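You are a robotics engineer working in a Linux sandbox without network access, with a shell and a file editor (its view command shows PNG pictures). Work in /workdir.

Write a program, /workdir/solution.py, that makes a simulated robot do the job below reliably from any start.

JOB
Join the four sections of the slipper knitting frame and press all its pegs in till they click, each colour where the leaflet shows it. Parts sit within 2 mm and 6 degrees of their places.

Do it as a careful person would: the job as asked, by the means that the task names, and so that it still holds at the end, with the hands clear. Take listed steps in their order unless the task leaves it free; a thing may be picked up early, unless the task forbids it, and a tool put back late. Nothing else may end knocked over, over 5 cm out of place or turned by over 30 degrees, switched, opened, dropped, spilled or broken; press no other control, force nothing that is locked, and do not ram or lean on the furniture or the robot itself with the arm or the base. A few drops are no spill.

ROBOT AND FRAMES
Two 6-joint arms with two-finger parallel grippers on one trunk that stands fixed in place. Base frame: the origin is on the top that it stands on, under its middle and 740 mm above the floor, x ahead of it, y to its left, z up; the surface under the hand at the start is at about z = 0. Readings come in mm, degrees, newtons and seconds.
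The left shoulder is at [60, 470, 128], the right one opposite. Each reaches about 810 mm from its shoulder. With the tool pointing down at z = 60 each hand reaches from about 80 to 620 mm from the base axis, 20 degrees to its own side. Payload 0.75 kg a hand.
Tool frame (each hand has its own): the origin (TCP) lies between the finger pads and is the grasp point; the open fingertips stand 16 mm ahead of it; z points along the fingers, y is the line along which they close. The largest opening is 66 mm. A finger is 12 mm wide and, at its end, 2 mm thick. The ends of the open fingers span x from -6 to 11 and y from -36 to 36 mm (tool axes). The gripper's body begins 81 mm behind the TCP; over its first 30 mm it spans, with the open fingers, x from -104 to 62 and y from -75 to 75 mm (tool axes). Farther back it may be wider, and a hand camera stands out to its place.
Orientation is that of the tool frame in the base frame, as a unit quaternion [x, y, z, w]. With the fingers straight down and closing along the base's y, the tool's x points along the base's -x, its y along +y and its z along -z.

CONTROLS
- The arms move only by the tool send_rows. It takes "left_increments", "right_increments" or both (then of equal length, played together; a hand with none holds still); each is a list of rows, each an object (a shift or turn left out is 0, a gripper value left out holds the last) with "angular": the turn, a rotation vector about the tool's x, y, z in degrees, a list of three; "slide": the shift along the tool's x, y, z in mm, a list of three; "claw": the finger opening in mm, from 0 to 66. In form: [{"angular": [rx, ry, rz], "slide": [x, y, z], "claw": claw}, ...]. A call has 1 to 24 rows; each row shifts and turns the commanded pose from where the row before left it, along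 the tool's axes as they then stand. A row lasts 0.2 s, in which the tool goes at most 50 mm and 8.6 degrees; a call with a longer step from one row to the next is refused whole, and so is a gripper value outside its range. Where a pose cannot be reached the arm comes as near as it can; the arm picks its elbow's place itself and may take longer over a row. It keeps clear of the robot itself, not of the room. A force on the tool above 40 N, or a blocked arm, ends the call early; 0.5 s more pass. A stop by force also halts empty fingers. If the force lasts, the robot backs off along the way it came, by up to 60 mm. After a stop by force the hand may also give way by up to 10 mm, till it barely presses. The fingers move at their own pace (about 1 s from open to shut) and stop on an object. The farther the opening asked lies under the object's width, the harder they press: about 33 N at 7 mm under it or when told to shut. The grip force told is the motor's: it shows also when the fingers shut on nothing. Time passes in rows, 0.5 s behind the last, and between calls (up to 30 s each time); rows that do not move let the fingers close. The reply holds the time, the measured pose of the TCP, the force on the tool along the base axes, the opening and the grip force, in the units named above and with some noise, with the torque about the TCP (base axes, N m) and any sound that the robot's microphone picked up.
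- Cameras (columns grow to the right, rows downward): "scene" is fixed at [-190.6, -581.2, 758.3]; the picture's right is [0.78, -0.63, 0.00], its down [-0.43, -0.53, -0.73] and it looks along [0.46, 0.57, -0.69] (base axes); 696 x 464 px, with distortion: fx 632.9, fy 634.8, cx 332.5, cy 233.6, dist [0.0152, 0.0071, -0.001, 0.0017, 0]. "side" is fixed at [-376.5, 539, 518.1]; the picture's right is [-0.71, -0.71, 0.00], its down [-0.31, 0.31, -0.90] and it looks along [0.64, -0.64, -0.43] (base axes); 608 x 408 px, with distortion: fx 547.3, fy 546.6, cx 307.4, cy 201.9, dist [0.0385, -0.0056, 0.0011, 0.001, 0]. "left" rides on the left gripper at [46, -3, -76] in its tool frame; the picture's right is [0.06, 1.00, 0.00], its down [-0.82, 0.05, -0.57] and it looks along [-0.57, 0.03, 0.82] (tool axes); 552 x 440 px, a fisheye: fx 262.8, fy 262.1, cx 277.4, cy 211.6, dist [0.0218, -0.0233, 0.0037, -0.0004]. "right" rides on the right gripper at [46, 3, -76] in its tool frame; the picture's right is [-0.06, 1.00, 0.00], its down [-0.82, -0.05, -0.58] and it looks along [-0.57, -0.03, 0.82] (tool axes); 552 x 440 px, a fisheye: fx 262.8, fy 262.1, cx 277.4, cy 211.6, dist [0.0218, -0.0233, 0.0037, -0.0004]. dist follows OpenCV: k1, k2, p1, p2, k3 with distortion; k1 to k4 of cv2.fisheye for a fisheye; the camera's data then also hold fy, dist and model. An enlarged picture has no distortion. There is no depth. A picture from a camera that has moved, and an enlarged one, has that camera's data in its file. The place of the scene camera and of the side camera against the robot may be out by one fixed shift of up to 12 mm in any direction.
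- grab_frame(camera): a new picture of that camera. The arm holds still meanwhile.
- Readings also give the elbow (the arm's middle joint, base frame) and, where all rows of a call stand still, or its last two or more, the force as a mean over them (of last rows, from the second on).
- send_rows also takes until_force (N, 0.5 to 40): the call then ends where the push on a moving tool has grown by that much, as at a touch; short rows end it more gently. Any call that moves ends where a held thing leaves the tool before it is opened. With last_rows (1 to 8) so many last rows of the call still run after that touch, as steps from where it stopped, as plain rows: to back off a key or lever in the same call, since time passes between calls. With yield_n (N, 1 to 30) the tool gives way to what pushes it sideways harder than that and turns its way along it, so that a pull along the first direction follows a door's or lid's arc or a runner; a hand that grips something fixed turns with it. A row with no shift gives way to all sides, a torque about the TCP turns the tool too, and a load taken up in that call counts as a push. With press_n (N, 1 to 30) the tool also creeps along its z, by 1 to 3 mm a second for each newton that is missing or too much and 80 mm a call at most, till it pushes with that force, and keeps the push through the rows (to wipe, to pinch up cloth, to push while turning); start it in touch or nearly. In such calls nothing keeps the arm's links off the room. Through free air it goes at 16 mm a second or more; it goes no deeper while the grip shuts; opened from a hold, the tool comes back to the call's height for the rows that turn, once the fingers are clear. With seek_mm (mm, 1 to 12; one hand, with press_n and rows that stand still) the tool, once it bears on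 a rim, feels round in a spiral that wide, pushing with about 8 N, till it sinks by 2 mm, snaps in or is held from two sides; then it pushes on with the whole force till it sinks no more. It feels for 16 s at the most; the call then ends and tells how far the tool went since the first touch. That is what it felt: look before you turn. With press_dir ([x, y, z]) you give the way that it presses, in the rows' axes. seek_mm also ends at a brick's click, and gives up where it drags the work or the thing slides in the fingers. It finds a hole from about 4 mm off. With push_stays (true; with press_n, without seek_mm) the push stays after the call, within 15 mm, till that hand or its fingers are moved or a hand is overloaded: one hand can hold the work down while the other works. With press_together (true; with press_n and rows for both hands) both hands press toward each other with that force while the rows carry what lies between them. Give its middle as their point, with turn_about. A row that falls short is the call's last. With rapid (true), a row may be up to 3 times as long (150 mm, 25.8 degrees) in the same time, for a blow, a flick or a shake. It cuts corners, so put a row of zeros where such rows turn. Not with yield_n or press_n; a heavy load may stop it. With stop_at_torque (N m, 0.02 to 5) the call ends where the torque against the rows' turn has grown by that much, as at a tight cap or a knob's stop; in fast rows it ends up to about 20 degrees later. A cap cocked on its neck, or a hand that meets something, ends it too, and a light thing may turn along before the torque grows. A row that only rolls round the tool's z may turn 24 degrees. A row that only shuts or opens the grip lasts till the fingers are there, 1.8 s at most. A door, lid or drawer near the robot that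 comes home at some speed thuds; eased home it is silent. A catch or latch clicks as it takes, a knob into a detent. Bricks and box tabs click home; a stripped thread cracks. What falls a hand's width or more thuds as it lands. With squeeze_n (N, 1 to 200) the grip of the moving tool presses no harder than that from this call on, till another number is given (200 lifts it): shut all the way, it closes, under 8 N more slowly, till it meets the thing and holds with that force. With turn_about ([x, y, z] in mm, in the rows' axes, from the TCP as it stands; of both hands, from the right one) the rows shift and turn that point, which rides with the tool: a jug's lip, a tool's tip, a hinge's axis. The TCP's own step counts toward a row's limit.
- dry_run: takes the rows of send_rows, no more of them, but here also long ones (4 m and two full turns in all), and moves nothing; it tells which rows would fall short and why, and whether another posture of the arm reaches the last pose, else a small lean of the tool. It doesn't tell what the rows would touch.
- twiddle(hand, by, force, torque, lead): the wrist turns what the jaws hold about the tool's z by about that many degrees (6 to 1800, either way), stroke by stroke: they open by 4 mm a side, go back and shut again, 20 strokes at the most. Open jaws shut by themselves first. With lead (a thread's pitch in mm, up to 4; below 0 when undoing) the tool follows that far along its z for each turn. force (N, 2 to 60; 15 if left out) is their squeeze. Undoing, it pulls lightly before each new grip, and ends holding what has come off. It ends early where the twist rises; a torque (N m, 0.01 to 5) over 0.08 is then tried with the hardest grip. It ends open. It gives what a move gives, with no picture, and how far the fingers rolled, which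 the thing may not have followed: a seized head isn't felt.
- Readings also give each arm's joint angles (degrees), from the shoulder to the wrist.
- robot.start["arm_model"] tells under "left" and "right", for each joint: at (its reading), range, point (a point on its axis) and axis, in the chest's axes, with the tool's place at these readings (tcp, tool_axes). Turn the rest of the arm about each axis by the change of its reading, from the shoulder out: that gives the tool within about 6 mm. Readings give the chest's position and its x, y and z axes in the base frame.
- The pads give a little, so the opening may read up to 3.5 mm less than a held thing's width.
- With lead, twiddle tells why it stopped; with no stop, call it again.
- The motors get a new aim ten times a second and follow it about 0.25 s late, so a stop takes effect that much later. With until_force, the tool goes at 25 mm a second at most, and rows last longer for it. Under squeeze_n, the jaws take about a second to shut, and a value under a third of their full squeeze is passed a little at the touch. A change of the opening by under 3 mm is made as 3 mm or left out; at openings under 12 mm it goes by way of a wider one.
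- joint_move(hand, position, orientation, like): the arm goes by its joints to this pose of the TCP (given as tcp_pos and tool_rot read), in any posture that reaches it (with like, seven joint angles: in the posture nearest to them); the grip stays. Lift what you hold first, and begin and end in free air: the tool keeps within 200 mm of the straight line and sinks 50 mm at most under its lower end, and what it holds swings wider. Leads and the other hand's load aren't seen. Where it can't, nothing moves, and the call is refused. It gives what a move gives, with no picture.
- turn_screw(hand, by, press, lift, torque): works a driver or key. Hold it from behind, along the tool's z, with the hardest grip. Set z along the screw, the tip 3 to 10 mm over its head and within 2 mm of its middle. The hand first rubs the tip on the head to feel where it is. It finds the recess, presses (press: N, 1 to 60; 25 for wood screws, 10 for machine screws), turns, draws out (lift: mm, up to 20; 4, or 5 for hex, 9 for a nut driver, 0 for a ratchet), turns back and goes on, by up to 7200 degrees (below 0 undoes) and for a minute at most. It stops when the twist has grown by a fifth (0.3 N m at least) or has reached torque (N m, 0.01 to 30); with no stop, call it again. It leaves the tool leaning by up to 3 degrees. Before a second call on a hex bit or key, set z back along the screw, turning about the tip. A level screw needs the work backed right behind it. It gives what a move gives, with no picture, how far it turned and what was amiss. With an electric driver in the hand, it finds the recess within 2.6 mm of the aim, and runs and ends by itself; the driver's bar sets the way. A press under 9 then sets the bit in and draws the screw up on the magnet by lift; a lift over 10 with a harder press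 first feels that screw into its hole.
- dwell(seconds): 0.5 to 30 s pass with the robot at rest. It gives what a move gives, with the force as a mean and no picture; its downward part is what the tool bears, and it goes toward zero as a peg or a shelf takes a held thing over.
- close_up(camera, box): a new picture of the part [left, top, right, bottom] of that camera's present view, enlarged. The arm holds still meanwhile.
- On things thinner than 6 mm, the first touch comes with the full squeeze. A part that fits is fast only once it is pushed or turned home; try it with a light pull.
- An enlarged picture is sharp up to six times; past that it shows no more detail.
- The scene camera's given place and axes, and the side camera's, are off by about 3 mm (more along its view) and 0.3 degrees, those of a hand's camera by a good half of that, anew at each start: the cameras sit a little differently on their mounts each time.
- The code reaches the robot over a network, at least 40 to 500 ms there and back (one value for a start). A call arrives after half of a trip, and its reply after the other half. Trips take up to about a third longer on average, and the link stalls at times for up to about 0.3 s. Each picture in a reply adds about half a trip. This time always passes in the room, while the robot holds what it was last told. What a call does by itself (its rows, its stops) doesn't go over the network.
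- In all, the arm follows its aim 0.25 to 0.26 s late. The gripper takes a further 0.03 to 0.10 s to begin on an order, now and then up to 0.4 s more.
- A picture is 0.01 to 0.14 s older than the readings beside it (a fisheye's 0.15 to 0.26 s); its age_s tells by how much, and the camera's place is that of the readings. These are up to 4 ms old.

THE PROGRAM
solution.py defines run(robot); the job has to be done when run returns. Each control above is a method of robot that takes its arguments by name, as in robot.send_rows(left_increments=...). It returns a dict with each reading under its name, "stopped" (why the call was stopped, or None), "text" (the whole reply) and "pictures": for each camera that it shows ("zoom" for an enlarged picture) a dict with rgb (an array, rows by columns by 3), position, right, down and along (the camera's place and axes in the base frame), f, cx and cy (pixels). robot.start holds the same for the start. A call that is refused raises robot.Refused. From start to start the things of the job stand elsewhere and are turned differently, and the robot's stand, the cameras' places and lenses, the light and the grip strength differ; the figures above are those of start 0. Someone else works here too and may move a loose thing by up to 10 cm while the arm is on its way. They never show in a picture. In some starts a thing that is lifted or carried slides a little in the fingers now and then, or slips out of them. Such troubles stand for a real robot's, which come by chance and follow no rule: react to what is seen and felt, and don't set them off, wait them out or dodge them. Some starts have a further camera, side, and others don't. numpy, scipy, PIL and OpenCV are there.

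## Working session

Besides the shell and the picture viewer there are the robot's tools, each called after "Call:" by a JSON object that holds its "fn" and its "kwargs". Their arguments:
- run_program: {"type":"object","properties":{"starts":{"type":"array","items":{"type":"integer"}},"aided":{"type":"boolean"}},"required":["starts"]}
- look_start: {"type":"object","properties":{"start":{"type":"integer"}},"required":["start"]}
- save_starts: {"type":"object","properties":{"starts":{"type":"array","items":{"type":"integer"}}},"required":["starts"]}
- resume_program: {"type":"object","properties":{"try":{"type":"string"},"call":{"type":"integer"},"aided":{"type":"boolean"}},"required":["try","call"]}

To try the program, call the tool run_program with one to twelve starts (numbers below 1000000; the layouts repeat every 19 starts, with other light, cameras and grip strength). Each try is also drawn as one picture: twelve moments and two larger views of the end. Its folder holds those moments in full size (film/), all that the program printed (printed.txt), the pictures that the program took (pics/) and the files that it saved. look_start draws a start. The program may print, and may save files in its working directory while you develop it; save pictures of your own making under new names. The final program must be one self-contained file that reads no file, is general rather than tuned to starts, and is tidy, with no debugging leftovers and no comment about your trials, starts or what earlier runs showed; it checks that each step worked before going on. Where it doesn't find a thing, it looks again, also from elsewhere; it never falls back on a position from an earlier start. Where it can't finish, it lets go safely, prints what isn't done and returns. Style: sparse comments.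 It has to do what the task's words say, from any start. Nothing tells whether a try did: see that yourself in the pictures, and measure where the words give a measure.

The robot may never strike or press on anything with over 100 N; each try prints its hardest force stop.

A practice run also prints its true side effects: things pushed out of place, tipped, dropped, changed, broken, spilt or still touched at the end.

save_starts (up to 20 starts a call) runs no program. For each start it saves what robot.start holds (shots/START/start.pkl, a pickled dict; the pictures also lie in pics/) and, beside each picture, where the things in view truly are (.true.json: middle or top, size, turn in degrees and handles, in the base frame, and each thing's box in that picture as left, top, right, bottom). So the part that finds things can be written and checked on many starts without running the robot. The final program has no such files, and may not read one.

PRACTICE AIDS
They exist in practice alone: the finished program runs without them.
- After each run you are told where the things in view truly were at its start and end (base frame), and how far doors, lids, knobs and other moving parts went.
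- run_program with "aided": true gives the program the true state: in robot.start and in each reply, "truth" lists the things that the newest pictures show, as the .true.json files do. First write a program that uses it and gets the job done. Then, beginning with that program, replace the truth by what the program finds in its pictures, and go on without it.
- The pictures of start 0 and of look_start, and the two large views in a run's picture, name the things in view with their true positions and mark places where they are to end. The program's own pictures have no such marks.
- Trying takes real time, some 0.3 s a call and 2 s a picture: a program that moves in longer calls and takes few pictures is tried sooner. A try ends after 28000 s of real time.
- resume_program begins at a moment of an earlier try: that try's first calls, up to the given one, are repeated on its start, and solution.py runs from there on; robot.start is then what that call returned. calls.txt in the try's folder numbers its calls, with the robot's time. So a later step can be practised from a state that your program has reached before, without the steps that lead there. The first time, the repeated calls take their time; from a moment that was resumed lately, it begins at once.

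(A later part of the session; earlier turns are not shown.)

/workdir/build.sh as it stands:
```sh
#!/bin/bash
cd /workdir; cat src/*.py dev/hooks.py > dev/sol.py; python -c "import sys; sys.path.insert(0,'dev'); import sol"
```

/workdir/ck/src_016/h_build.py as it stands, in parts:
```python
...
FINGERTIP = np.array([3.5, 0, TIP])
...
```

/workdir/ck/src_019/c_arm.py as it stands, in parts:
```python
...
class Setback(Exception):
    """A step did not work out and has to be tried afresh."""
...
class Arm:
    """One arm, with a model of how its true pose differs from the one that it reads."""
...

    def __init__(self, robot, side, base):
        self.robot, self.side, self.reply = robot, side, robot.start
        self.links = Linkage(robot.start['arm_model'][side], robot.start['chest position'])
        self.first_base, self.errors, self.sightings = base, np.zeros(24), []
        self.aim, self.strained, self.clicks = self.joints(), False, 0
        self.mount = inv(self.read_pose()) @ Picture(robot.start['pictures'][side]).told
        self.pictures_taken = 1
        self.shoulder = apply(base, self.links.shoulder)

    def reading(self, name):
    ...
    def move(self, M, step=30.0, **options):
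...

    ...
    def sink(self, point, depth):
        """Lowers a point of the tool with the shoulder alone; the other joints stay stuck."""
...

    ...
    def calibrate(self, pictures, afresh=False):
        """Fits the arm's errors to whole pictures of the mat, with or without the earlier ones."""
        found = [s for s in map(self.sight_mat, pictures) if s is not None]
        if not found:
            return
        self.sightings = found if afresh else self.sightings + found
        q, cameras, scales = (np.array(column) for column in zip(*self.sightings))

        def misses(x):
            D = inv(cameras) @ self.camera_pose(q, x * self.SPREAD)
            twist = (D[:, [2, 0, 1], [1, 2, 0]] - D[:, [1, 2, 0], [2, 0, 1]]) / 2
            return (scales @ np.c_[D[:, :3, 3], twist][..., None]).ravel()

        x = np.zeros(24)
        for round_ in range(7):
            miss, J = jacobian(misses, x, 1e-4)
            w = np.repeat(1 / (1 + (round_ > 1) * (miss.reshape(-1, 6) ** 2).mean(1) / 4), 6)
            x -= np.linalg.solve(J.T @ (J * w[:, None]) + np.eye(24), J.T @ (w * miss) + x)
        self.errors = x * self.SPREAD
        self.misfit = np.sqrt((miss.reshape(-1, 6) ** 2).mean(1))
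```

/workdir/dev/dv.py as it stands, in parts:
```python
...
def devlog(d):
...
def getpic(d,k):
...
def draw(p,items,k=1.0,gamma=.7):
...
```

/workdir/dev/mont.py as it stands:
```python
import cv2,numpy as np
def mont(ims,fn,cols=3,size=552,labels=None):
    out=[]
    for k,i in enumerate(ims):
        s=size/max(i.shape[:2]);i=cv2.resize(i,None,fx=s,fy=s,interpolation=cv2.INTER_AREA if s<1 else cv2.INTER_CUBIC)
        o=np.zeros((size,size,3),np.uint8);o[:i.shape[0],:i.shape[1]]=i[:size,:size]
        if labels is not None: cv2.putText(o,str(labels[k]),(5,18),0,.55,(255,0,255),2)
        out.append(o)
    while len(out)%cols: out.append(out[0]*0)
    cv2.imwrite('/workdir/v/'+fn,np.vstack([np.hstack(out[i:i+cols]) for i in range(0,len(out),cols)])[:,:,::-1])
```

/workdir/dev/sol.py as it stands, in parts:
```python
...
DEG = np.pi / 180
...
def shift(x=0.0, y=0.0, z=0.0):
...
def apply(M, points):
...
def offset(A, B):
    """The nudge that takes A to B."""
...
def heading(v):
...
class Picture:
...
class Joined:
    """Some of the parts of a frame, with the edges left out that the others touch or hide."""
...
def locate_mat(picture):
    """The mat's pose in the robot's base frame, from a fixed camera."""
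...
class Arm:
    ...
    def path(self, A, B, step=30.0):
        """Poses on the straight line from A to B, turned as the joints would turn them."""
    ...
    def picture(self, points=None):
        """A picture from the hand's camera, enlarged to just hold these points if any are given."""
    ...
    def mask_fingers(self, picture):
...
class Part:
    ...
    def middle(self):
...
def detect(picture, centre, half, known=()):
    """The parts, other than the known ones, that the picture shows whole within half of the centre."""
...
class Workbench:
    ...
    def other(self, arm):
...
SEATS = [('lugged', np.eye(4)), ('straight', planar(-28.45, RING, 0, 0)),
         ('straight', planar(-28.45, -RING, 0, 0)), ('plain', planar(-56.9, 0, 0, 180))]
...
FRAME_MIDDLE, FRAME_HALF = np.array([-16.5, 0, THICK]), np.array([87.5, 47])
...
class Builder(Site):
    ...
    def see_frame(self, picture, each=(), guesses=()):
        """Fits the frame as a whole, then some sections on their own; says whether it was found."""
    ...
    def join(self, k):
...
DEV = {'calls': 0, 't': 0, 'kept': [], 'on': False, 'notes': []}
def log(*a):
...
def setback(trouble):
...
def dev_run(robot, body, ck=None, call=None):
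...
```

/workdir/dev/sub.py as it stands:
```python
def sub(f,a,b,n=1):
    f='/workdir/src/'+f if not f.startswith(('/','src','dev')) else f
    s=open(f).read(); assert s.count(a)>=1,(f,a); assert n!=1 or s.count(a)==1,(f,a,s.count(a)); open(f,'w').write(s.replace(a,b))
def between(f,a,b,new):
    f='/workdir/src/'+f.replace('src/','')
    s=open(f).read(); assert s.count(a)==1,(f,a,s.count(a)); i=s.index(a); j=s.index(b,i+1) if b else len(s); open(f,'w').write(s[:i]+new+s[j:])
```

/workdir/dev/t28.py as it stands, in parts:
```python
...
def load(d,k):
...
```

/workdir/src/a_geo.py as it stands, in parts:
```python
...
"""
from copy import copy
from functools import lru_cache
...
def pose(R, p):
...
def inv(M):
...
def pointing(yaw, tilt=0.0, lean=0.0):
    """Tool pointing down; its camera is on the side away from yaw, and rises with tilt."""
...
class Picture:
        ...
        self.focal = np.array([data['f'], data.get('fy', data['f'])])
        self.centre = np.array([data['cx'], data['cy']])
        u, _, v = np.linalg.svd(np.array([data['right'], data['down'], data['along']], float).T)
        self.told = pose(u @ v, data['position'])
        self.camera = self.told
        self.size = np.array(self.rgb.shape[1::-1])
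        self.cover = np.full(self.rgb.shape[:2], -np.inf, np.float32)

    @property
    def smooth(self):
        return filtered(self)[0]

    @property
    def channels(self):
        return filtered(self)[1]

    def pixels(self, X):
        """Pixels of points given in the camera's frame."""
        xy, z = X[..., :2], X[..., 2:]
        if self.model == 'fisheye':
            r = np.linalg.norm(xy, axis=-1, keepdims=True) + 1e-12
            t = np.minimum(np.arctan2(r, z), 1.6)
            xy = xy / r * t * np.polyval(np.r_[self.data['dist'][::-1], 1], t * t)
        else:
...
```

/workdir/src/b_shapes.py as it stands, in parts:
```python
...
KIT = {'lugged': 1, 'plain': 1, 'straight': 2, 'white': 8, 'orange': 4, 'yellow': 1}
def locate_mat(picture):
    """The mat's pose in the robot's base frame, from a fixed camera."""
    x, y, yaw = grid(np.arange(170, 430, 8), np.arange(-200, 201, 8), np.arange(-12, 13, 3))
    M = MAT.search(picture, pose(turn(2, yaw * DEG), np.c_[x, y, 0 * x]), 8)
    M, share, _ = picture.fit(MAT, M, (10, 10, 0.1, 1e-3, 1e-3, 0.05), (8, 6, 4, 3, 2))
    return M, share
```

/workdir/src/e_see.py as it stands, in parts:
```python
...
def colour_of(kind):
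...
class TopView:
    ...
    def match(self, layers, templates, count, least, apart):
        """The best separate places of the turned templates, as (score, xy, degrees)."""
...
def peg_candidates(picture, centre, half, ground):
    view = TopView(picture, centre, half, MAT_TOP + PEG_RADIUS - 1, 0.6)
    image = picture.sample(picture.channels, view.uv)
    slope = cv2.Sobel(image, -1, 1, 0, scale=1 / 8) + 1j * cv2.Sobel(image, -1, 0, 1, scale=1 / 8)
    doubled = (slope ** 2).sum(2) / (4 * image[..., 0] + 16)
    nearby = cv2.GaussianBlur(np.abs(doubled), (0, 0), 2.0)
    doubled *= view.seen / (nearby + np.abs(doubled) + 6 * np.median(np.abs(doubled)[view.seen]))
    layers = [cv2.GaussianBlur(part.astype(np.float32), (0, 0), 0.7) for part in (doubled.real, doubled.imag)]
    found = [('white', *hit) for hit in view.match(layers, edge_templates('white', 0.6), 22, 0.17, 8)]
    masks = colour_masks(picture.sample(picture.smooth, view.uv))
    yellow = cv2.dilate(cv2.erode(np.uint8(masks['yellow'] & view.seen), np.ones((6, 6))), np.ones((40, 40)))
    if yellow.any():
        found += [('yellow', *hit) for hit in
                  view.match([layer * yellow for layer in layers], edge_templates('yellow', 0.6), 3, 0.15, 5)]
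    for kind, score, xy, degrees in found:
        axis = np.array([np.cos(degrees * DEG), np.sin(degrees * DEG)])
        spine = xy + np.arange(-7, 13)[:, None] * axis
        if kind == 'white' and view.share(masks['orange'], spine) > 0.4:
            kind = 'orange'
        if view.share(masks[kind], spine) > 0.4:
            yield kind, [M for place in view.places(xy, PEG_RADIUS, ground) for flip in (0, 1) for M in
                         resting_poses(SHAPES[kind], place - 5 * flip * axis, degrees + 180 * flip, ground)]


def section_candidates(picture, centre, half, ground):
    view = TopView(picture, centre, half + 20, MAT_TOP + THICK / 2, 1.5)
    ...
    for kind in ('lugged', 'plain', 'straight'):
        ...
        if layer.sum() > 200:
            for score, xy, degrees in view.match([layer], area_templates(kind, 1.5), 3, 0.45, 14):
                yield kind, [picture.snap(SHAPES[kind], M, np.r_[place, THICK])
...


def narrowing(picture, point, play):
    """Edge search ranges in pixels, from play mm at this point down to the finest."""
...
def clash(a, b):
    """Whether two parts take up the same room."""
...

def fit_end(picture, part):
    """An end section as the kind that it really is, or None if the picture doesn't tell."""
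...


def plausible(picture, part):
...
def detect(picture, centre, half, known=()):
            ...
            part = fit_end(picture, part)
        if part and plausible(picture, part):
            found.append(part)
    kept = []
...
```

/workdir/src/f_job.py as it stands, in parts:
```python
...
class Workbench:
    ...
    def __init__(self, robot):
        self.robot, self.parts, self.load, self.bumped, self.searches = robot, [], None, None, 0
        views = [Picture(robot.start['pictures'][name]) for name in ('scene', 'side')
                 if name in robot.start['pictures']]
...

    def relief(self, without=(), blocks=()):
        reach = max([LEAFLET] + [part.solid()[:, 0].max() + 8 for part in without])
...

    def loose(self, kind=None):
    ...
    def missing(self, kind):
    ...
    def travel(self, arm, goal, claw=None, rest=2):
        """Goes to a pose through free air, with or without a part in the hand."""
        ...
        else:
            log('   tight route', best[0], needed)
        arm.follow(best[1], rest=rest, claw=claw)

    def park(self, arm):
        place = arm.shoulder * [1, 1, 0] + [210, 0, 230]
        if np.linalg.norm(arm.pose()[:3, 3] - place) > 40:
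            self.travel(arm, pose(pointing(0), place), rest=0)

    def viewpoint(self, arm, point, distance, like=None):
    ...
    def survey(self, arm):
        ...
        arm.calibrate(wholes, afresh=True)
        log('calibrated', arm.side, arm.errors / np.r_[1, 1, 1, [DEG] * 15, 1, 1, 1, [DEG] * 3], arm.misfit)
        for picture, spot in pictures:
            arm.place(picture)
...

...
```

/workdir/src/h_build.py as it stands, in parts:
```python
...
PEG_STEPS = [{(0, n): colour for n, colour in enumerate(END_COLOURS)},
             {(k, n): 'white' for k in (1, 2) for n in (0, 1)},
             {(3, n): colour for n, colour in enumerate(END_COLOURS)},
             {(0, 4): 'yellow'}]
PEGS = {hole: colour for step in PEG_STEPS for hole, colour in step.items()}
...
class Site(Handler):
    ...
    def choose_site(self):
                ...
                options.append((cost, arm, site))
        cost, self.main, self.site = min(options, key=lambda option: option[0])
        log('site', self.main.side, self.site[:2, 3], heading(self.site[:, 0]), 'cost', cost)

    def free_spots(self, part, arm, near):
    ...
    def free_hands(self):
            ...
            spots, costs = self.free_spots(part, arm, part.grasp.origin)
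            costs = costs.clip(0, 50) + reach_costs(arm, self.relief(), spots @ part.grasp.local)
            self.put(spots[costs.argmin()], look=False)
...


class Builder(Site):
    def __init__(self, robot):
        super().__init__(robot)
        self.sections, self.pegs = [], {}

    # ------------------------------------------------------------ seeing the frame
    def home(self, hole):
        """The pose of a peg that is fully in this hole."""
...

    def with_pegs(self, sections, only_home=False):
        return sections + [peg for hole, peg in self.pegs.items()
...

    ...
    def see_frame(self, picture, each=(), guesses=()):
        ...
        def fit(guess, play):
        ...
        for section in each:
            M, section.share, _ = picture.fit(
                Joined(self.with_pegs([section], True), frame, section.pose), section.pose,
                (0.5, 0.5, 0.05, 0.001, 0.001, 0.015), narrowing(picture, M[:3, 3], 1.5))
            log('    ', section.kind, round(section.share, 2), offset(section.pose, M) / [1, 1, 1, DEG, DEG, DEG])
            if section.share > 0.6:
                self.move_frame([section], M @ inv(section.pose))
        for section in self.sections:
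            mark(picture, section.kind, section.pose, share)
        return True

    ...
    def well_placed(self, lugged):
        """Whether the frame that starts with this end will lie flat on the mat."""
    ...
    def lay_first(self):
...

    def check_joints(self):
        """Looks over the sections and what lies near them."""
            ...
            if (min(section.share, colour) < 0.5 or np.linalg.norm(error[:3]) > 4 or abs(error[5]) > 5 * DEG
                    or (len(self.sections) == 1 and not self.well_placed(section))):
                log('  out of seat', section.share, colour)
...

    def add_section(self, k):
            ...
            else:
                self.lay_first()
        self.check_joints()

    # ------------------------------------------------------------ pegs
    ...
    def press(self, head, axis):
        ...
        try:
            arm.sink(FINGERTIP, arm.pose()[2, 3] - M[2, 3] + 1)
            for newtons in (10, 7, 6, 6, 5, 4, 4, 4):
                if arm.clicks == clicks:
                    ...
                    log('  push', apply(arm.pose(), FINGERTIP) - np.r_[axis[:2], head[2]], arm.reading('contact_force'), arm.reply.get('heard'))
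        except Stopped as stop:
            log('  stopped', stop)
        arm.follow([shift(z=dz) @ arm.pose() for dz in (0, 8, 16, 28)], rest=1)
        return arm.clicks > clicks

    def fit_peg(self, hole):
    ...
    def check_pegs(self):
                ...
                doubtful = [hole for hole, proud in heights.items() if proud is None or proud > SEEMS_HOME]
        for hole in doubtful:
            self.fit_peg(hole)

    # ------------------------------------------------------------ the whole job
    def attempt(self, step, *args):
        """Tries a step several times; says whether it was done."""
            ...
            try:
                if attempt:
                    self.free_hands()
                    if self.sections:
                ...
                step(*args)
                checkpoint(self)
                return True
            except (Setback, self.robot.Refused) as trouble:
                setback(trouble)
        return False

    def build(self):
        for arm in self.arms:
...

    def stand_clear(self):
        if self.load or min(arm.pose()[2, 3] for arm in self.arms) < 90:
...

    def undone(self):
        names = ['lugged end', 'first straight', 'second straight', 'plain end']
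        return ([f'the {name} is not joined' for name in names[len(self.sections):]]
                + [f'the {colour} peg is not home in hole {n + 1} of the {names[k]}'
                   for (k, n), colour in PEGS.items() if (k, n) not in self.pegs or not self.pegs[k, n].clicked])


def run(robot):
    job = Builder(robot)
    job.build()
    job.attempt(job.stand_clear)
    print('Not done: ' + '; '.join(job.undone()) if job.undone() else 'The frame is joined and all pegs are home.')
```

View /workdir/v/a.png

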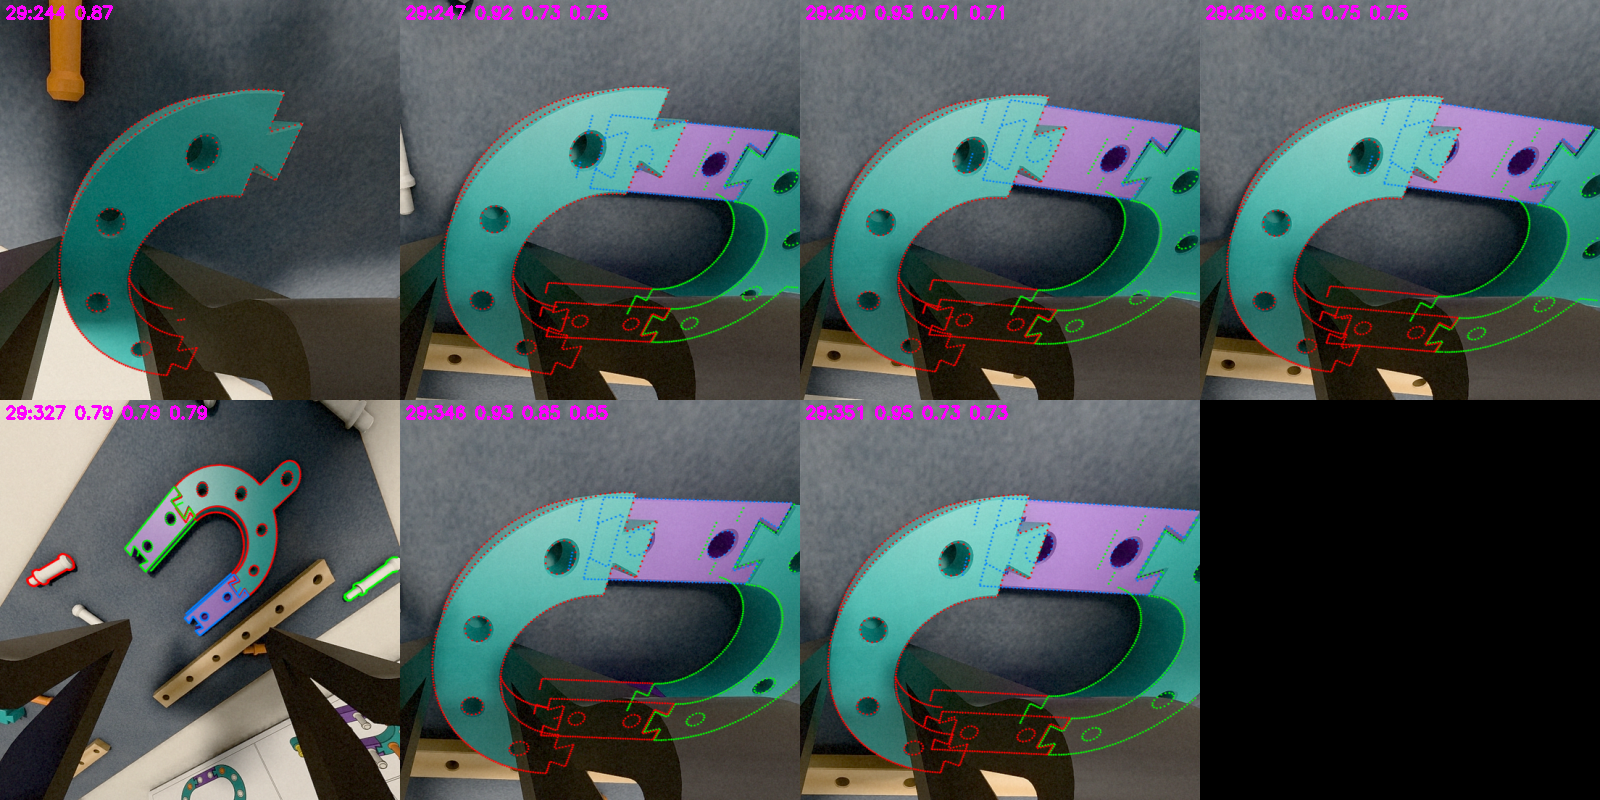

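```bash
cd /workdir && cp -r src ck/src_020 && cat dev/t21.py && cat dev/dv.py && cat > /tmp/e.py <<'E'
from sub import *
sub('src/e_see.py','''def fit_end(picture, part):''','''def doubles(picture, part, other):
    """Whether a section is only the other one, taken to be nearer to the camera."""
    eye = picture.camera[:3, 3]
    back = (part.middle - eye) * (part.middle[2] - other.middle[2]) / (eye[2] - part.middle[2])
    return (not part.is_peg and colour_of(part.kind) == colour_of(other.kind)
            and clash(Part(part.kind, shift(*back) @ part.pose), other))


def fit_end(picture, part):''')
sub('src/e_see.py','''        if part and plausible(picture, part):
''','''        if part and plausible(picture, part) and not any(doubles(picture, part, other) for other in known):
''')
sub('src/h_build.py','''            M, section.share, _ = picture.fit(
                Joined(self.with_pegs([section], True), frame, section.pose), section.pose,
                (0.5, 0.5, 0.05, 0.001, 0.001, 0.015), narrowing(picture, M[:3, 3], 1.5))
''','''            shape, section.share = Joined(self.with_pegs([section], True), frame, section.pose), -1
            for aside in (0, 1, -1):
                if section.share < 0.8:
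                    found, share, _ = picture.fit(shape, section.pose @ shift(y=aside),
                                                  (0.5, 0.5, 0.05, 0.001, 0.001, 0.015),
                                                  narrowing(picture, section.middle, 1.5))
                    if share > section.share + 0.05:
                        M, section.share = found, share
''')
E
PYTHONPATH=dev python /tmp/e.py && ./build.sh
```

```text
from dv import *
import time,sol
# see_frame again on recorded pictures, from perturbed starts
sol.log=lambda *a:None
def state(d,call):
    f=[f for f in sorted(glob.glob(d+'/ck_*.pkl')) if int(f[-8:-4])<=call][-1]
    return pickle.load(open(f,'rb'))[0]
rng=np.random.default_rng(0);ims=[];labs=[]
for a in sys.argv[1:]:
    run,st,r=a.split(':');d=f'../runs/{int(run):03d}_start{st}';D=devlog(d);lo,hi=(r.split('-')*2)[:2]
    for k in D['kept']:
        secs=[m for m in k['marks'] if m[0] in('lugged','plain','straight')]
        if not(int(lo)<=k['call']<=int(hi)) or len(secs)<4: continue
        p=getpic(d,k);res=[];t=time.time()
        for n in range(6):
            job=state(d,k['call']);arm=job.main;arm.reply=dict(arm.reply,**{arm.side+'_opening':k['opening']})
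            if n==0: arm.mask_fingers(p)
            M0=job.sections[0].pose.copy()
            job.load=Part(k['marks'][0][0],p.camera@k['marks'][0][1]) if k['opening']<15 else None
            if n: job.move_frame(job.sections,M0@planar(*rng.normal(0,3.5,2),0,rng.normal(0,2.5))@inv(M0))
            ok=job.see_frame(p,[job.sections[0]])
            res.append(np.r_[apply(job.sections[0].pose,[62,0,18]),heading(job.sections[0].pose[:,0]),job.sections[0].share])
        if np.ptp(res,axis=0)[:2].max()>0.5: print(np.array(res))
        res=np.array(res);old=p.camera@secs[0][1]
        print(st,k['call'],'old',apply(old,[62,0,18]),'new',np.median(res,0),'ptp',np.ptp(res,axis=0),round((time.time()-t)/6,2))
        fr=job.with_pegs(job.sections);ims.append(draw(p.behind([job.load] if job.load else []),[(Joined(fr,fr,np.eye(4)@job.sections[0].pose),job.sections[0].pose)]));labs.append(f'{st}:{k["call"]}')
ims=ims[:12];n=len(ims);cols=min(n,3 if n<=6 else 4);mont(ims,'a.png',cols,{1:800,2:640,3:500,4:400}[cols],labs)
import sys; sys.path.insert(0,'/workdir/dev')
from sol import *
import pickle,glob,json,os
from mont import mont
def rundir(run,start=None):
    if isinstance(run,str): return run
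    return sorted(glob.glob(f'/workdir/runs/{run:03d}_start{start if start is not None else "*"}*'))[0]
def devlog(d):
    D=pickle.load(open(d+'/dev.pkl','rb'))
    fs=sorted([f for f in glob.glob(d+'/pics/*.png') if not os.path.basename(f).startswith('000_')],key=lambda f:int(os.path.basename(f).split('_')[0]))
    for k,f in zip(D['kept'][::-1],fs[::-1]): k['file']=f
    return D
def getpic(d,k):
    f=k['file']
    p=Picture(dict(k['data'],rgb=cv2.imread(f)[:,:,::-1].copy()));p.camera=k['camera'];p.tool=k['tool'];p.joints=k['joints'];p.k=k
    return p
def draw(p,items,k=1.0,gamma=.7):
    im=cv2.resize((255*(p.rgb/255.)**gamma).astype(np.uint8),None,fx=k,fy=k,interpolation=cv2.INTER_CUBIC)
    for n,(shape,M) in enumerate(items):
        for u in p.outline(shape,M)[1]: cv2.circle(im,tuple(np.round(((u+.5)*k-.5)*8).astype(int)),6,[(255,0,0),(0,255,0),(0,128,255)][n%3],-1,cv2.LINE_AA,3)
    return im
def marked(p,k=1.0): return draw(p,[(SHAPES[kd],p.camera@M) for kd,M,s in p.k['marks']],k)
def lastck(d): return pickle.load(open(sorted(glob.glob(d+'/ck_*.pkl'))[-1],'rb'))
```

```bash
cd /workdir/dev && cat > t42.py <<'E'
from dv import *
import sol
def state(d,call):
    f=[f for f in sorted(glob.glob(d+'/ck_*.pkl')) if int(f[-8:-4])<=call][-1]
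    return pickle.load(open(f,'rb'))[0]
d='../runs/020_start24';D=devlog(d)
for k in D['kept']:
    if k['call'] in (240,245,247,249,251,264,282):
        job=state(d,240);p=getpic(d,k);arm=job.main;arm.reply=dict(arm.reply,**{arm.side+'_opening':k['opening']});arm.mask_fingers(p)
        print(k['call'],[(f.kind,f.middle.round(),round(f.share,2)) for f in detect(p,apply(job.site,FRAME_MIDDLE),150,job.sections) if not f.is_peg])
d='../runs/020_start29';D=devlog(d)
for k in D['kept']:
    if k['call'] in (232,):
        job=state(d,232);p=getpic(d,k);arm=job.main;arm.reply=dict(arm.reply,**{arm.side+'_opening':k['opening']});arm.mask_fingers(p)
        for n in range(3):
            job.see_frame(p,job.sections); print([offset(job.sections[0].pose @ SEATS[n][1], s.pose) / [1, 1, 1, DEG, DEG, DEG] for n, s in enumerate(job.sections)][1:])
        mont([draw(p,[(s.shape,s.pose) for s in job.sections])],'a.png',1,900,[''])
E
python t42.py
```

```text
240 []
245 []
247 [('plain', array([112., 132.,  16.]), np.float64(0.97))]
249 []
251 []
264 []
282 []
[0 0]   frame 0.85 [-0.03  0.    0.07  0.02  0.03  0.01]
[0 0]      lugged 1.0 [ 0.    0.    0.   -0.   -0.01 -0.01]
[0 0]      straight 0.92 [-0.41 -1.48 -0.    0.   -0.    2.92]
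[0 0]      straight 0.95 [ 0.03  0.02 -0.   -0.01  0.   -0.03]
[array([ 0.26, -1.  ,  0.19,  0.32,  0.07,  2.34]), array([ 0.35, -0.21,  0.06,  0.07,  0.24,  0.6 ])]
[0 0]   frame 0.96 [-0.   -0.   -0.   -0.02  0.01  0.01]
[0 0]      lugged 1.0 [ 0.    0.    0.   -0.   -0.01 -0.01]
[0 0]      straight 0.89 [-0.03 -0.02 -0.    0.   -0.    0.43]
[0 0]      straight 0.95 [-0.01  0.01 -0.   -0.01  0.   -0.02]
[array([ 0.22, -1.03,  0.19,  0.32,  0.07,  2.79]), array([ 0.35, -0.21,  0.06,  0.06,  0.25,  0.59])]
[0 0]   frame 0.96 [-0.   -0.    0.   -0.03  0.05 -0.01]
[0 0]      lugged 1.0 [ 0.    0.    0.   -0.   -0.01 -0.  ]
[0 0]      straight 0.92 [-0.02  0.01 -0.    0.   -0.    0.07]
[0 0]      straight 0.95 [-0.    0.   -0.   -0.01  0.   -0.01]
[array([ 0.2 , -1.02,  0.19,  0.33,  0.09,  2.86]), array([ 0.34, -0.21,  0.06,  0.06,  0.26,  0.59])]
```

View /workdir/v/a.png

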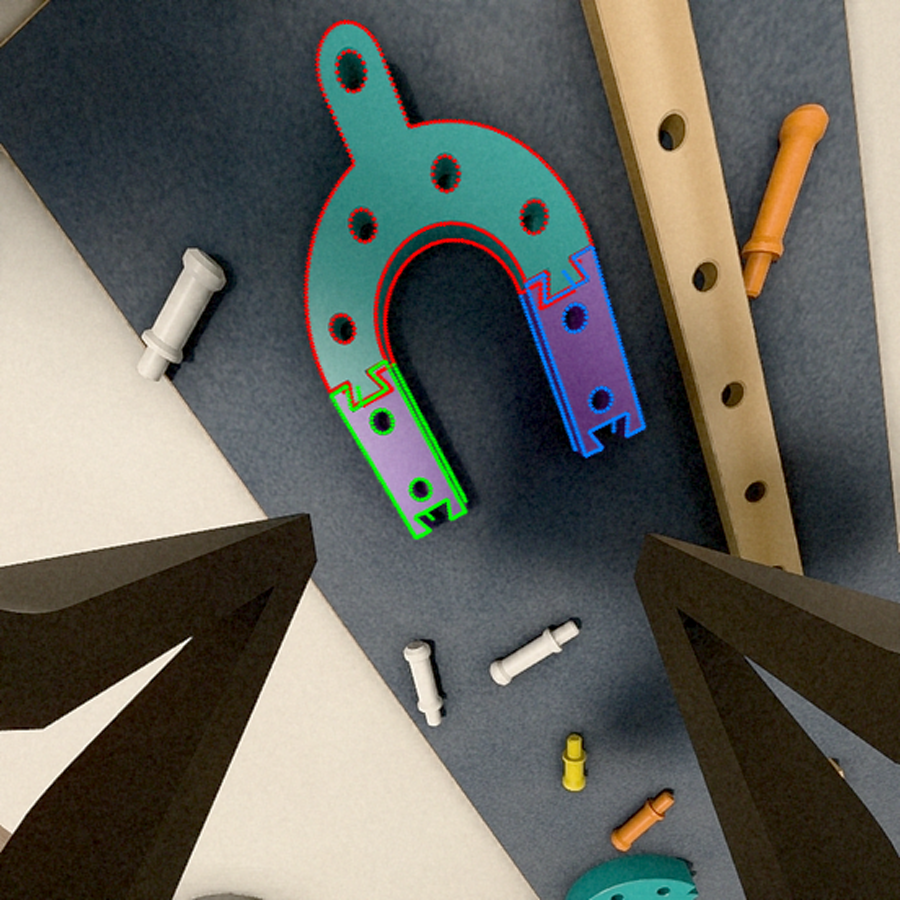

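```bash
cd /workdir/dev && cat > t43.py <<'E'
import re,glob,numpy as np
for f in sorted(glob.glob('../runs/0[12][0-9]_start*/log.txt')):
    L=open(f).read().split('\n'); last=None; out=[]; on=False
    for l in L:
        if 'joined' in l and l.count('array')==2:
            v=[np.array(eval('['+x+']')) for x in re.findall(r'array\(\[(.*?)\]\)',l)]
            e=[a[1]-25*np.sin(np.radians(a[5])) for a in v]; last=(round(e[0]-e[1],1),v[0][5],v[1][5])
        if 'STEP add_section (3' in l: out.append([last,0]); on=True
        elif 'STEP' in l: on=False
        if on and 'entered? 0' in l: out[-1][1]+=1
    print(f[8:-8],' '.join(f'{float(a[0])} ({a[1]},{a[2]}) n={n};' for a,n in out if a and n))
E
python t43.py
```

```text
011_start0 
012_start0 
012_start8 
013_start0 
014_start0 
015_start0 
016_start0 
016_start8 
017_start0 
017_start1 
017_start2 
017_start8 
018_start10 
018_start11 0.7 (-0.53,0.07) n=1;
018_start12 0.2 (0.1,0.16) n=1;
018_start13 
018_start14 -0.9 (0.34,-1.22) n=1;
018_start15 -0.2 (1.29,1.22) n=1;
018_start3 0.6 (-1.06,-0.89) n=1;
018_start4 1.3 (-0.82,0.5) n=1; 1.3 (-0.82,0.5) n=1; 1.3 (-0.82,0.5) n=1; 1.3 (-0.82,0.5) n=1; 1.3 (-0.82,0.5) n=1;
018_start5 0.1 (-0.52,-0.53) n=1;
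018_start6 
018_start7 0.6 (-1.09,-0.2) n=1;
018_start9 
019_start10 
019_start13 0.3 (-0.06,-0.14) n=1;
019_start17 -0.1 (0.27,-0.49) n=2;
019_start18 0.6 (-0.83,-0.27) n=1;
019_start6 -1.4 (1.58,-0.12) n=2;
019_start9 1.3 (-0.24,0.52) n=1;
020_start19 0.5 (-0.38,-0.48) n=1;
020_start20 1.4 (-0.44,0.53) n=1;
020_start21 1.3 (-0.89,0.38) n=1;
020_start24 0.5 (-0.64,0.07) n=1;
020_start26 -0.5 (1.92,1.08) n=2;
020_start27 0.3 (-0.07,-0.12) n=1;
020_start29 1.2 (-0.59,0.62) n=6; -0.8 (1.39,0.33) n=1;
020_start30 0.7 (-0.19,-0.31) n=1;
```

```bash
cd /workdir/dev && cat > t44.py <<'E'
from sol import *
import pickle,glob
for f in sorted(glob.glob('/workdir/shots/*/start.pkl'),key=lambda f:int(f.split('/')[-2])):
    st=pickle.load(open(f,'rb'))
    print(f.split('/')[-2],[(n,round(float(sh),2),M[:2,3].round().tolist(),round(float(heading(M[:,0])),1)) for n in ('scene','side') if n in st['pictures'] for M,sh in [locate_mat(Picture(st['pictures'][n]))]])
E
python t44.py; grep -h calibrated ../runs/020_start*/log.txt | awk '{print NF}' | sort -n | head -3; cat ex.py | head -20
```

```text
0 [('scene', 0.87, [289.0, -10.0], -0.1), ('side', 0.86, [283.0, -7.0], 0.4)]
1 [('scene', 0.83, [277.0, 0.0], -0.0), ('side', 0.81, [286.0, 4.0], 0.1)]
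2 [('scene', 0.94, [285.0, 102.0], 0.1), ('side', 0.71, [277.0, 90.0], -0.1)]
3 [('scene', 0.94, [320.0, 56.0], -0.1), ('side', 0.46, [325.0, 29.0], 0.2)]
4 [('scene', 0.75, [325.0, 36.0], 0.0), ('side', 0.9, [328.0, 36.0], 0.3)]
5 [('scene', 0.64, [319.0, 51.0], -0.1), ('side', 0.48, [323.0, 26.0], -0.5)]
6 [('scene', 0.88, [332.0, 7.0], -0.2), ('side', 0.75, [333.0, 5.0], -0.0)]
7 [('scene', 0.95, [307.0, 103.0], 0.8), ('side', 0.71, [309.0, 87.0], 1.0)]
8 [('scene', 0.88, [229.0, 45.0], -0.2), ('side', 0.61, [225.0, 56.0], -0.0)]
9 [('scene', 0.81, [270.0, 110.0], -0.4), ('side', 0.73, [283.0, 114.0], -0.0)]
10 [('scene', 0.73, [334.0, 47.0], 0.0), ('side', 0.34, [350.0, 58.0], -0.4)]
11 [('scene', 0.72, [278.0, 19.0], -0.3), ('side', 0.53, [274.0, 7.0], 0.3)]
12 [('scene', 0.74, [274.0, -1.0], 0.1), ('side', 0.81, [276.0, 5.0], 0.0)]
13 [('scene', 0.87, [281.0, -1.0], 0.9), ('side', 0.54, [287.0, 9.0], 0.8)]
14 [('scene', 0.8, [279.0, -23.0], 0.2), ('side', 0.82, [277.0, 1.0], -0.3)]
15 [('scene', 0.9, [326.0, 38.0], 1.4), ('side', 0.77, [320.0, 35.0], 1.5)]
16 [('scene', 0.86, [282.0, 1.0], -0.1), ('side', 0.68, [277.0, 10.0], -0.0)]
17 [('scene', 0.74, [273.0, 17.0], -0.1), ('side', 0.58, [266.0, 28.0], -1.2)]
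18 [('scene', 0.71, [263.0, 56.0], -0.2), ('side', 0.47, [274.0, 57.0], 1.3)]
19 [('scene', 0.67, [266.0, -27.0], 0.5), ('side', 0.84, [272.0, -9.0], 0.1)]
20 [('scene', 0.9, [271.0, -7.0], 0.1), ('side', 0.28, [283.0, -4.0], 0.4)]
21 [('scene', 0.73, [275.0, 81.0], -0.1), ('side', 0.86, [276.0, 82.0], -0.4)]
22 [('scene', 0.89, [339.0, 48.0], 0.1), ('side', 0.49, [341.0, 31.0], 3.0)]
23 [('scene', 0.79, [339.0, 42.0], 0.1), ('side', 0.74, [335.0, 36.0], -0.3)]
35 [('scene', 0.89, [278.0, -11.0], 0.2), ('side', 0.68, [270.0, -9.0], -0.1)]
43
45
45
from sol import *
S=np.array([1,1,1,DEG,DEG,DEG])
def sounds(arm):
    t=arm.reply['text'];return [l for l in t.split('\n') if not l.startswith(('left_','right_','t:','chest','right j','left j'))]
def state(arm,tag,local=None,goal=None):
    F=arm.reply.get(arm.side+'_mean force',arm.reading('contact_force'))
    log(tag,'' if local is None else offset(goal,arm.pose()@local)/S,'F',np.array(F),'T',arm.reading('wrist_torque'),'open',arm.reading('opening'),sounds(arm))
```

```bash
cd /workdir && cat > /tmp/e.py <<'E'
from sub import *
# arm
sub('src/c_arm.py','''    def __init__(self, robot, side, base):''','''    def __init__(self, robot, side):''')
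sub('src/c_arm.py','''self.first_base, self.errors, self.sightings = base, np.zeros(24), []''','''self.first_base, self.errors, self.sightings = np.eye(4), np.zeros(24), []''')
sub('src/c_arm.py','''        self.shoulder = apply(base, self.links.shoulder)
''','''
    @property
    def shoulder(self):
        return apply(self.first_base, self.links.shoulder)

    def rest_pose(self):
        return pose(pointing(0), self.shoulder * [1, 1, 0] + [210, 0, 230])
''')
sub('src/c_arm.py','''        self.misfit = np.sqrt((miss.reshape(-1, 6) ** 2).mean(1))
''','')
# workbench
between('src/f_job.py','''        views = [Picture(robot.start''','''    def relief(self''','''        self.arms, self.posts = [Arm(robot, side) for side in ('left', 'right')], []

    def find_mat(self):
        """Places the robot against the mat; looks again with the hands drawn back if need be."""
        pictures = {name: data for name, data in self.robot.start['pictures'].items()
                    if name in ('scene', 'side')}
        share, M = max((locate_mat(Picture(data)) for data in pictures.values()), key=by_score)
        if share < 0.55:
            for arm in self.arms:
                arm.move(arm.rest_pose())
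            share, M = max((locate_mat(Picture(self.robot.grab_frame(camera=name)['pictures'][name]))
                            for name in pictures), key=by_score)
        if share < 0.35:
            raise Setback('the mat is not to be seen')
        base = inv(M)
        self.posts = [(base[:2, 3], 70, 100), (base[:2, 3], 45, 1000)]
        for arm in self.arms:
            arm.first_base = base
            self.posts.append((arm.shoulder[:2], 105, 75))

''')
sub('src/b_shapes.py','''    """The mat's pose in the robot's base frame, from a fixed camera."""''','''    """How well a fixed camera sees the mat, and the mat's pose in the robot's base frame."""''')
sub('src/b_shapes.py','''(8, 6, 4, 3, 2))
    return M, share''','''(8, 6, 4, 3, 2))
    return share, M''')
sub('src/f_job.py','''        place = arm.shoulder * [1, 1, 0] + [210, 0, 230]
        if np.linalg.norm(arm.pose()[:3, 3] - place) > 40:
            self.travel(arm, pose(pointing(0), place), rest=0)
''','''        if np.linalg.norm((arm.pose() - arm.rest_pose())[:3, 3]) > 40:
            self.travel(arm, arm.rest_pose(), rest=0)
''')
sub('src/f_job.py','''        else:
            log('   tight route', best[0], needed)
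''','')
sub('src/f_job.py','''        log('calibrated', arm.side, arm.errors / np.r_[1, 1, 1, [DEG] * 15, 1, 1, 1, [DEG] * 3], arm.misfit)
''','''        log('calibrated', arm.side, arm.errors / np.r_[1, 1, 1, [DEG] * 15, 1, 1, 1, [DEG] * 3], len(arm.sightings))
        if len(arm.sightings) < 6:
            raise Setback(f'the {arm.side} hand has seen too little of the mat')
''')
# build
sub('src/h_build.py','''        cost, self.main, self.site = min(options, key=lambda option: option[0])
        log('site', self.main.side, self.site[:2, 3], heading(self.site[:, 0]), 'cost', cost)
''','''        _, self.main, self.site = min(options, key=by_score)
        log('site', self.main.side, self.site[:2, 3], heading(self.site[:, 0]))
''')
sub('src/h_build.py','''            costs = costs.clip(0, 50) + reach_costs''','''            if not len(spots):
                raise Setback(f'there is no room to lay the {part.kind} part down')
            costs = costs.clip(0, 50) + reach_costs''')
sub('src/h_build.py','''    def check_joints(self):''','''    def splayed(self):
        """Which straight to seat afresh, if their free ends are spaced wrongly for the plain end."""
        if len(self.sections) != 3:
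            return None
        a, b = (apply(inv(self.sections[0].pose @ SEATS[k][1]) @ self.sections[k].pose, [-25, 0, 0])[1]
                for k in (1, 2))
        jammed = any(part.failures > 1 for part in self.loose('plain'))
        return (1 if abs(a) > abs(b) else 2) if abs(a - b) > (1.2 if jammed else 2.4) else None

    def check_joints(self):''')
sub('src/h_build.py','''                    or (len(self.sections) == 1 and not self.well_placed(section))):''','''                    or k == self.splayed() or (len(self.sections) == 1 and not self.well_placed(section))):''')
sub('src/h_build.py','''        try:
            arm.sink(FINGERTIP, arm.pose()[2, 3] - M[2, 3] + 1)''','''        with suppress(Stopped):
            arm.sink(FINGERTIP, arm.pose()[2, 3] - M[2, 3] + 1)''')
sub('src/h_build.py','''        except Stopped as stop:
            log('  stopped', stop)
''','')
sub('src/a_geo.py','from copy import copy','from contextlib import suppress\nfrom copy import copy')
sub('src/h_build.py','''                if attempt:
''','''                if attempt or self.load:
''')
sub('src/h_build.py','''            except (Setback, self.robot.Refused) as trouble:
                setback(trouble)
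''','''            except (Setback, self.robot.Refused, np.linalg.LinAlgError) as trouble:
                print('Setback:', trouble)
                setback(trouble)
''')
between('src/h_build.py','''    def build(self):''','''    def stand_clear(self):''','''    def take_stock(self):
        if not (self.attempt(self.find_mat) and all(self.attempt(self.survey, arm) for arm in self.arms)):
            return False
        log({kind: self.missing(kind) for kind in KIT})
        return self.attempt(self.search_until, lambda: not any(map(self.missing, KIT)))

    def build(self):
        if not all(self.attempt(self.add_section, k) for k in range(len(self.sections), 4)):
            return
        for step in PEG_STEPS:
            # The far holes come first, so that the hand need not reach over pegs.
            for hole in sorted(step, key=lambda hole: -self.home(hole)[0, 3]):
                if not self.is_home(hole):
                    self.attempt(self.fit_peg, hole)
        self.attempt(self.check_pegs)

''')
sub('src/h_build.py','''for (k, n), colour in PEGS.items() if (k, n) not in self.pegs or not self.pegs[k, n].clicked])''','''for (k, n), colour in PEGS.items() if not self.is_home((k, n))])''')
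sub('src/h_build.py','''    def with_pegs(self''','''    def is_home(self, hole):
        return hole in self.pegs and self.pegs[hole].clicked

    def with_pegs(self''')
sub('src/h_build.py','''    job.build()
    job.attempt(job.stand_clear)
    print('Not done: ' + '; '.join(job.undone()) if job.undone() else 'The frame is joined and all pegs are home.')''','''    if job.take_stock():
        job.build()
    job.attempt(job.stand_clear)
    undone = '; '.join(job.undone())
    print(f'Not done: {undone}.' if undone else 'The frame is joined and all its pegs are home.')''')
E
PYTHONPATH=dev python /tmp/e.py && ./build.sh && cat dev/sub.py && cat > dev/strip.py <<'E'
import ast,glob,re
src=''.join(open(f).read() for f in sorted(glob.glob('/workdir/src/*.py')))
drop=set()
for n in ast.walk(ast.parse(src)):
    if isinstance(n,ast.Expr) and isinstance(n.value,ast.Call) and isinstance(n.value.func,ast.Name) and n.value.func.id in('log','keep','mark','checkpoint','setback'):
        drop|=set(range(n.lineno,n.end_lineno+1))
out='\n'.join(l for k,l in enumerate(src.split('\n'),1) if k not in drop)
out=out.replace("        for section in self.sections:\n        return True","        return True")
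out=re.sub(r'\n{4,}','\n\n\n',out)
compile(out,'s','exec')
open('/workdir/dev/final.py','w').write(out)
print(out.count('\n'),'lines; longest',max(map(len,out.split('\n'))))
E
python dev/strip.py; python -m pyflakes dev/final.py; python -m flake8 --version; python -m pylint --version
```

```text
def sub(f,a,b,n=1):
    f='/workdir/src/'+f if not f.startswith(('/','src','dev')) else f
    s=open(f).read(); assert s.count(a)>=1,(f,a); assert n!=1 or s.count(a)==1,(f,a,s.count(a)); open(f,'w').write(s.replace(a,b))
def between(f,a,b,new):
    f='/workdir/src/'+f.replace('src/','')
    s=open(f).read(); assert s.count(a)==1,(f,a,s.count(a)); i=s.index(a); j=s.index(b,i+1) if b else len(s); open(f,'w').write(s[:i]+new+s[j:])
2141 lines; longest 113
python3.13: No module named pyflakes
python3.13: No module named flake8
python3.13: No module named pylint
```

```bash
cd /workdir && cat > /tmp/e.py <<'E'
from sub import *
sub('src/h_build.py','''        for hole in doubtful:
            self.fit_peg(hole)
''','''        for hole in doubtful + [hole for hole in PEGS if not self.is_home(hole)]:
            self.fit_peg(hole)
''')
sub('src/h_build.py','''        self.attempt(self.check_pegs)
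''','''        self.checked = self.attempt(self.check_pegs)
''')
sub('src/h_build.py','''        self.sections, self.pegs = [], {}
''','''        self.sections, self.pegs, self.checked = [], {}, False
''')
between('src/h_build.py','''        return ([f'the {name} is not joined\'''','''

def run(robot)''','''        undone = [f'the {name} is not joined' for name in names[len(self.sections):]]
        undone += [f'the {colour} peg is not home in hole {n + 1} of the {names[k]}'
                   for (k, n), colour in PEGS.items() if not self.is_home((k, n))]
        return undone or ([] if self.checked else ['the finished frame could not be checked'])
''')
E
PYTHONPATH=dev python /tmp/e.py && ./build.sh && python dev/strip.py && cat > dev/lint.py <<'E'
import ast,re,builtins,collections
src=open('/workdir/dev/final.py').read();t=ast.parse(src)
loads=collections.Counter(n.id for n in ast.walk(t) if isinstance(n,ast.Name) and isinstance(n.ctx,ast.Load))
aloads=collections.Counter(n.attr for n in ast.walk(t) if isinstance(n,ast.Attribute) and isinstance(n.ctx,ast.Load))
for n in ast.walk(t):
    if isinstance(n,(ast.FunctionDef,ast.ClassDef)) and not loads[n.name]+aloads[n.name] and not n.name.startswith('__'): print('unused def',n.name)
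    if isinstance(n,ast.Attribute) and isinstance(n.ctx,ast.Store) and not aloads[n.attr]: print('unused attr',n.attr,n.lineno)
    if isinstance(n,ast.alias) and not loads[n.asname or n.name]: print('unused import',n.name)
    if isinstance(n,ast.FunctionDef):
        L={m.id for m in ast.walk(n) if isinstance(m,ast.Name) and isinstance(m.ctx,ast.Load)}
        S={m.id for m in ast.walk(n) if isinstance(m,ast.Name) and isinstance(m.ctx,ast.Store)}|{a.arg for a in n.args.args}
        u=S-L-{'_','self'}
        if u: print('unused in',n.name,u)
for n in t.body:
    if isinstance(n,ast.Assign):
        for m in ast.walk(n):
            if isinstance(m,ast.Name) and isinstance(m.ctx,ast.Store) and not loads[m.id]: print('unused global',m.id)
known=set(dir(builtins))|{n.id for n in ast.walk(t) if isinstance(n,ast.Name) and isinstance(n.ctx,ast.Store)}|{n.name for n in ast.walk(t) if isinstance(n,(ast.FunctionDef,ast.ClassDef,ast.ExceptHandler))}|{n.arg for n in ast.walk(t) if isinstance(n,ast.arg)}|{n.asname or n.name for n in ast.walk(t) if isinstance(n,ast.alias)}
print('undefined',set(loads)-known)
for k,l in enumerate(src.split('\n'),1):
    if len(l)>110: print('long',k,len(l))
E
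python dev/lint.py; grep -n "#" dev/final.py | grep -v -- "-----"; grep -n "for section in self.sections:" -A2 dev/final.py
```

```text
2142 lines; longest 113
unused in peg_candidates {'score'}
unused in section_candidates {'score'}
undefined set()
long 1503 111
long 1659 112
long 1666 111
long 1702 113
long 1705 111
long 1800 113
long 1811 112
long 2022 113
long 2038 112
576:    # Base pose, joint offsets, joint flex per N m, camera mount.
1593:# The leaflet's order: each section's seat against the lugged end, then (section, hole) and colour.
2016:            # Drawing a peg out of its hole would lift the section, so it is left there.
2116:            # The far holes come first, so that the hand need not reach over pegs.
```

```bash
cd /workdir && cat > /tmp/e.py <<'E'
from sub import *
sub('src/h_build.py','''                self.lay_first()
        self.check_joints()
''','''                self.lay_first()
            self.check_joints()
''')
sub('src/e_see.py','for kind, score, xy, degrees in found:','for kind, _, xy, degrees in found:')
sub('src/e_see.py','for score, xy, degrees in view.match(','for _, xy, degrees in view.match(')
E
PYTHONPATH=dev python /tmp/e.py && ./build.sh && python dev/strip.py && awk 'length>110 {print FILENAME": "$0}' dev/final.py; cat > solution.py <<'E'
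import sys; sys.path.insert(0,'/workdir/dev')
from ex import *
def body(robot,job):
    DEV['most']=6; DEV['until']=3500
    job.loose('plain')[0].failures=2
    job.attempt(job.check_joints)
    job.attempt(job.add_section,3); log('DONE')
def run(robot): dev_run(robot,body,'/workdir/runs/020_start29/ck_0232.pkl')
E
sed -n 230,234p runs/020_start29/calls.txt | cut -c1-150
```

```text
2142 lines; longest 113
dev/final.py:         part.pose = max(found, key=lambda new: new.share - np.linalg.norm(new.middle - part.middle) / 300).pose
dev/final.py:         free = ((relief.under(points, 10) <= MAT_TOP) & (np.abs(points[..., :2]) < MAT_HALF - 5).all(-1)).all(1)
dev/final.py:             costs += np.maximum(0, np.linalg.norm((points.mean(1) - user.shoulder)[:, :2], axis=1) - easy) / 12
dev/final.py:             direct = [self.best_grasp(self.main, part, fitting_holds(part), *goals) for part in self.loose(kind)]
dev/final.py:             moving = None if direct and direct.cost < 10 + 5 * attempt else self.moving_grasp(self.loose(kind))
dev/final.py:                        for kind, poses in (section_candidates(picture, middle, half, BARE) if half > 100 else ())
dev/final.py:                                   if np.linalg.norm(other.middle - eye) < np.linalg.norm(peg.middle - eye) - 3])
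dev/final.py:         part.pose, part.fitted, part.clicked = shift(z=STANDS_PROUD) @ self.home(hole), True, arm.clicks > clicks
dev/final.py:                 self.travel(arm, shift(z=25) @ self.press_pose(apply(peg.pose, peg.shape.length * UP)), claw=44)
230 406.2 s send_rows
231 408.2 s send_rows
232 408.3 s close_up
233 414.2 s send_rows
234 414.2 s close_up
```

Call:
{"fn": "resume_program", "kwargs": {"try": "020_start29", "call": 232}}

```text
start 29: the program ran to its end; ended at 603 s after 136 calls; force stops 0; side effects: none; picture: runs/021_start29/film.png
truly, at the start (base frame, mm): lugged frame end middle [370.0, 48.0, 17.0], turned -98.0 degrees; plain frame end middle [302.0, 314.0, 17.0], turned 91.0 degrees; straight frame section middle [201.0, 83.0, 15.0], turned -47.0 degrees; straight frame section middle [232.0, -12.0, 17.0], turned 58.0 degrees; orange frame peg middle [419.0, 235.0, 14.0], turned -180.0 degrees; white frame peg middle [233.0, 132.0, 14.0], turned -149.0 degrees; white frame peg middle [286.0, 124.0, 14.0], turned 62.0 degrees; orange frame peg middle [377.0, -354.0, 6.0], turned -35.0 degrees; white frame peg middle [352.0, 217.0, 14.0], turned 4.0 degrees; white frame peg middle [309.0, 364.0, 14.0], turned 79.0 degrees; orange frame peg middle [307.0, 156.0, 14.0], turned 12.0 degrees; white frame peg middle [231.0, 297.0, 14.0], turned 145.0 degrees; white frame peg middle [246.0, -180.0, 14.0], turned 80.0 degrees; orange frame peg middle [348.0, -209.0, 14.0], turned 134.0 degrees; white frame peg middle [260.0, -232.0, 14.0], turned -177.0 degrees; white frame peg middle [458.0, -200.0, 6.0], turned -180.0 degrees
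truly, at the end (base frame, mm): lugged frame end middle [310.0, 287.0, 17.0], turned 87.0 degrees; plain frame end middle [305.0, 179.0, 17.0], turned -93.0 degrees; straight frame section middle [344.0, 225.0, 17.0], turned 87.0 degrees; straight frame section middle [272.0, 228.0, 17.0], turned 87.0 degrees; orange frame peg middle [418.0, 236.0, 14.0], turned 145.0 degrees; white frame peg middle [231.0, 132.0, 14.0], turned 162.0 degrees; white frame peg middle [286.0, 125.0, 14.0], turned 99.0 degrees; orange frame peg middle [377.0, -354.0, 6.0], turned -35.0 degrees; white frame peg middle [426.0, 342.0, 14.0], turned 0.0 degrees; white frame peg middle [309.0, 365.0, 14.0], turned 113.0 degrees; orange frame peg middle [296.0, -5.0, 14.0], turned -60.0 degrees; white frame peg middle [230.0, 298.0, 14.0], turned 110.0 degrees; white frame peg middle [246.0, -179.0, 14.0], turned 120.0 degrees; orange frame peg middle [348.0, -207.0, 14.0], turned 98.0 degrees; white frame peg middle [259.0, -231.0, 14.0], turned 138.0 degrees; white frame peg middle [458.0, -200.0, 6.0], turned -180.0 degrees
Setback: the straight section is not in its seat
real 212 calls 368 t 603.3
```

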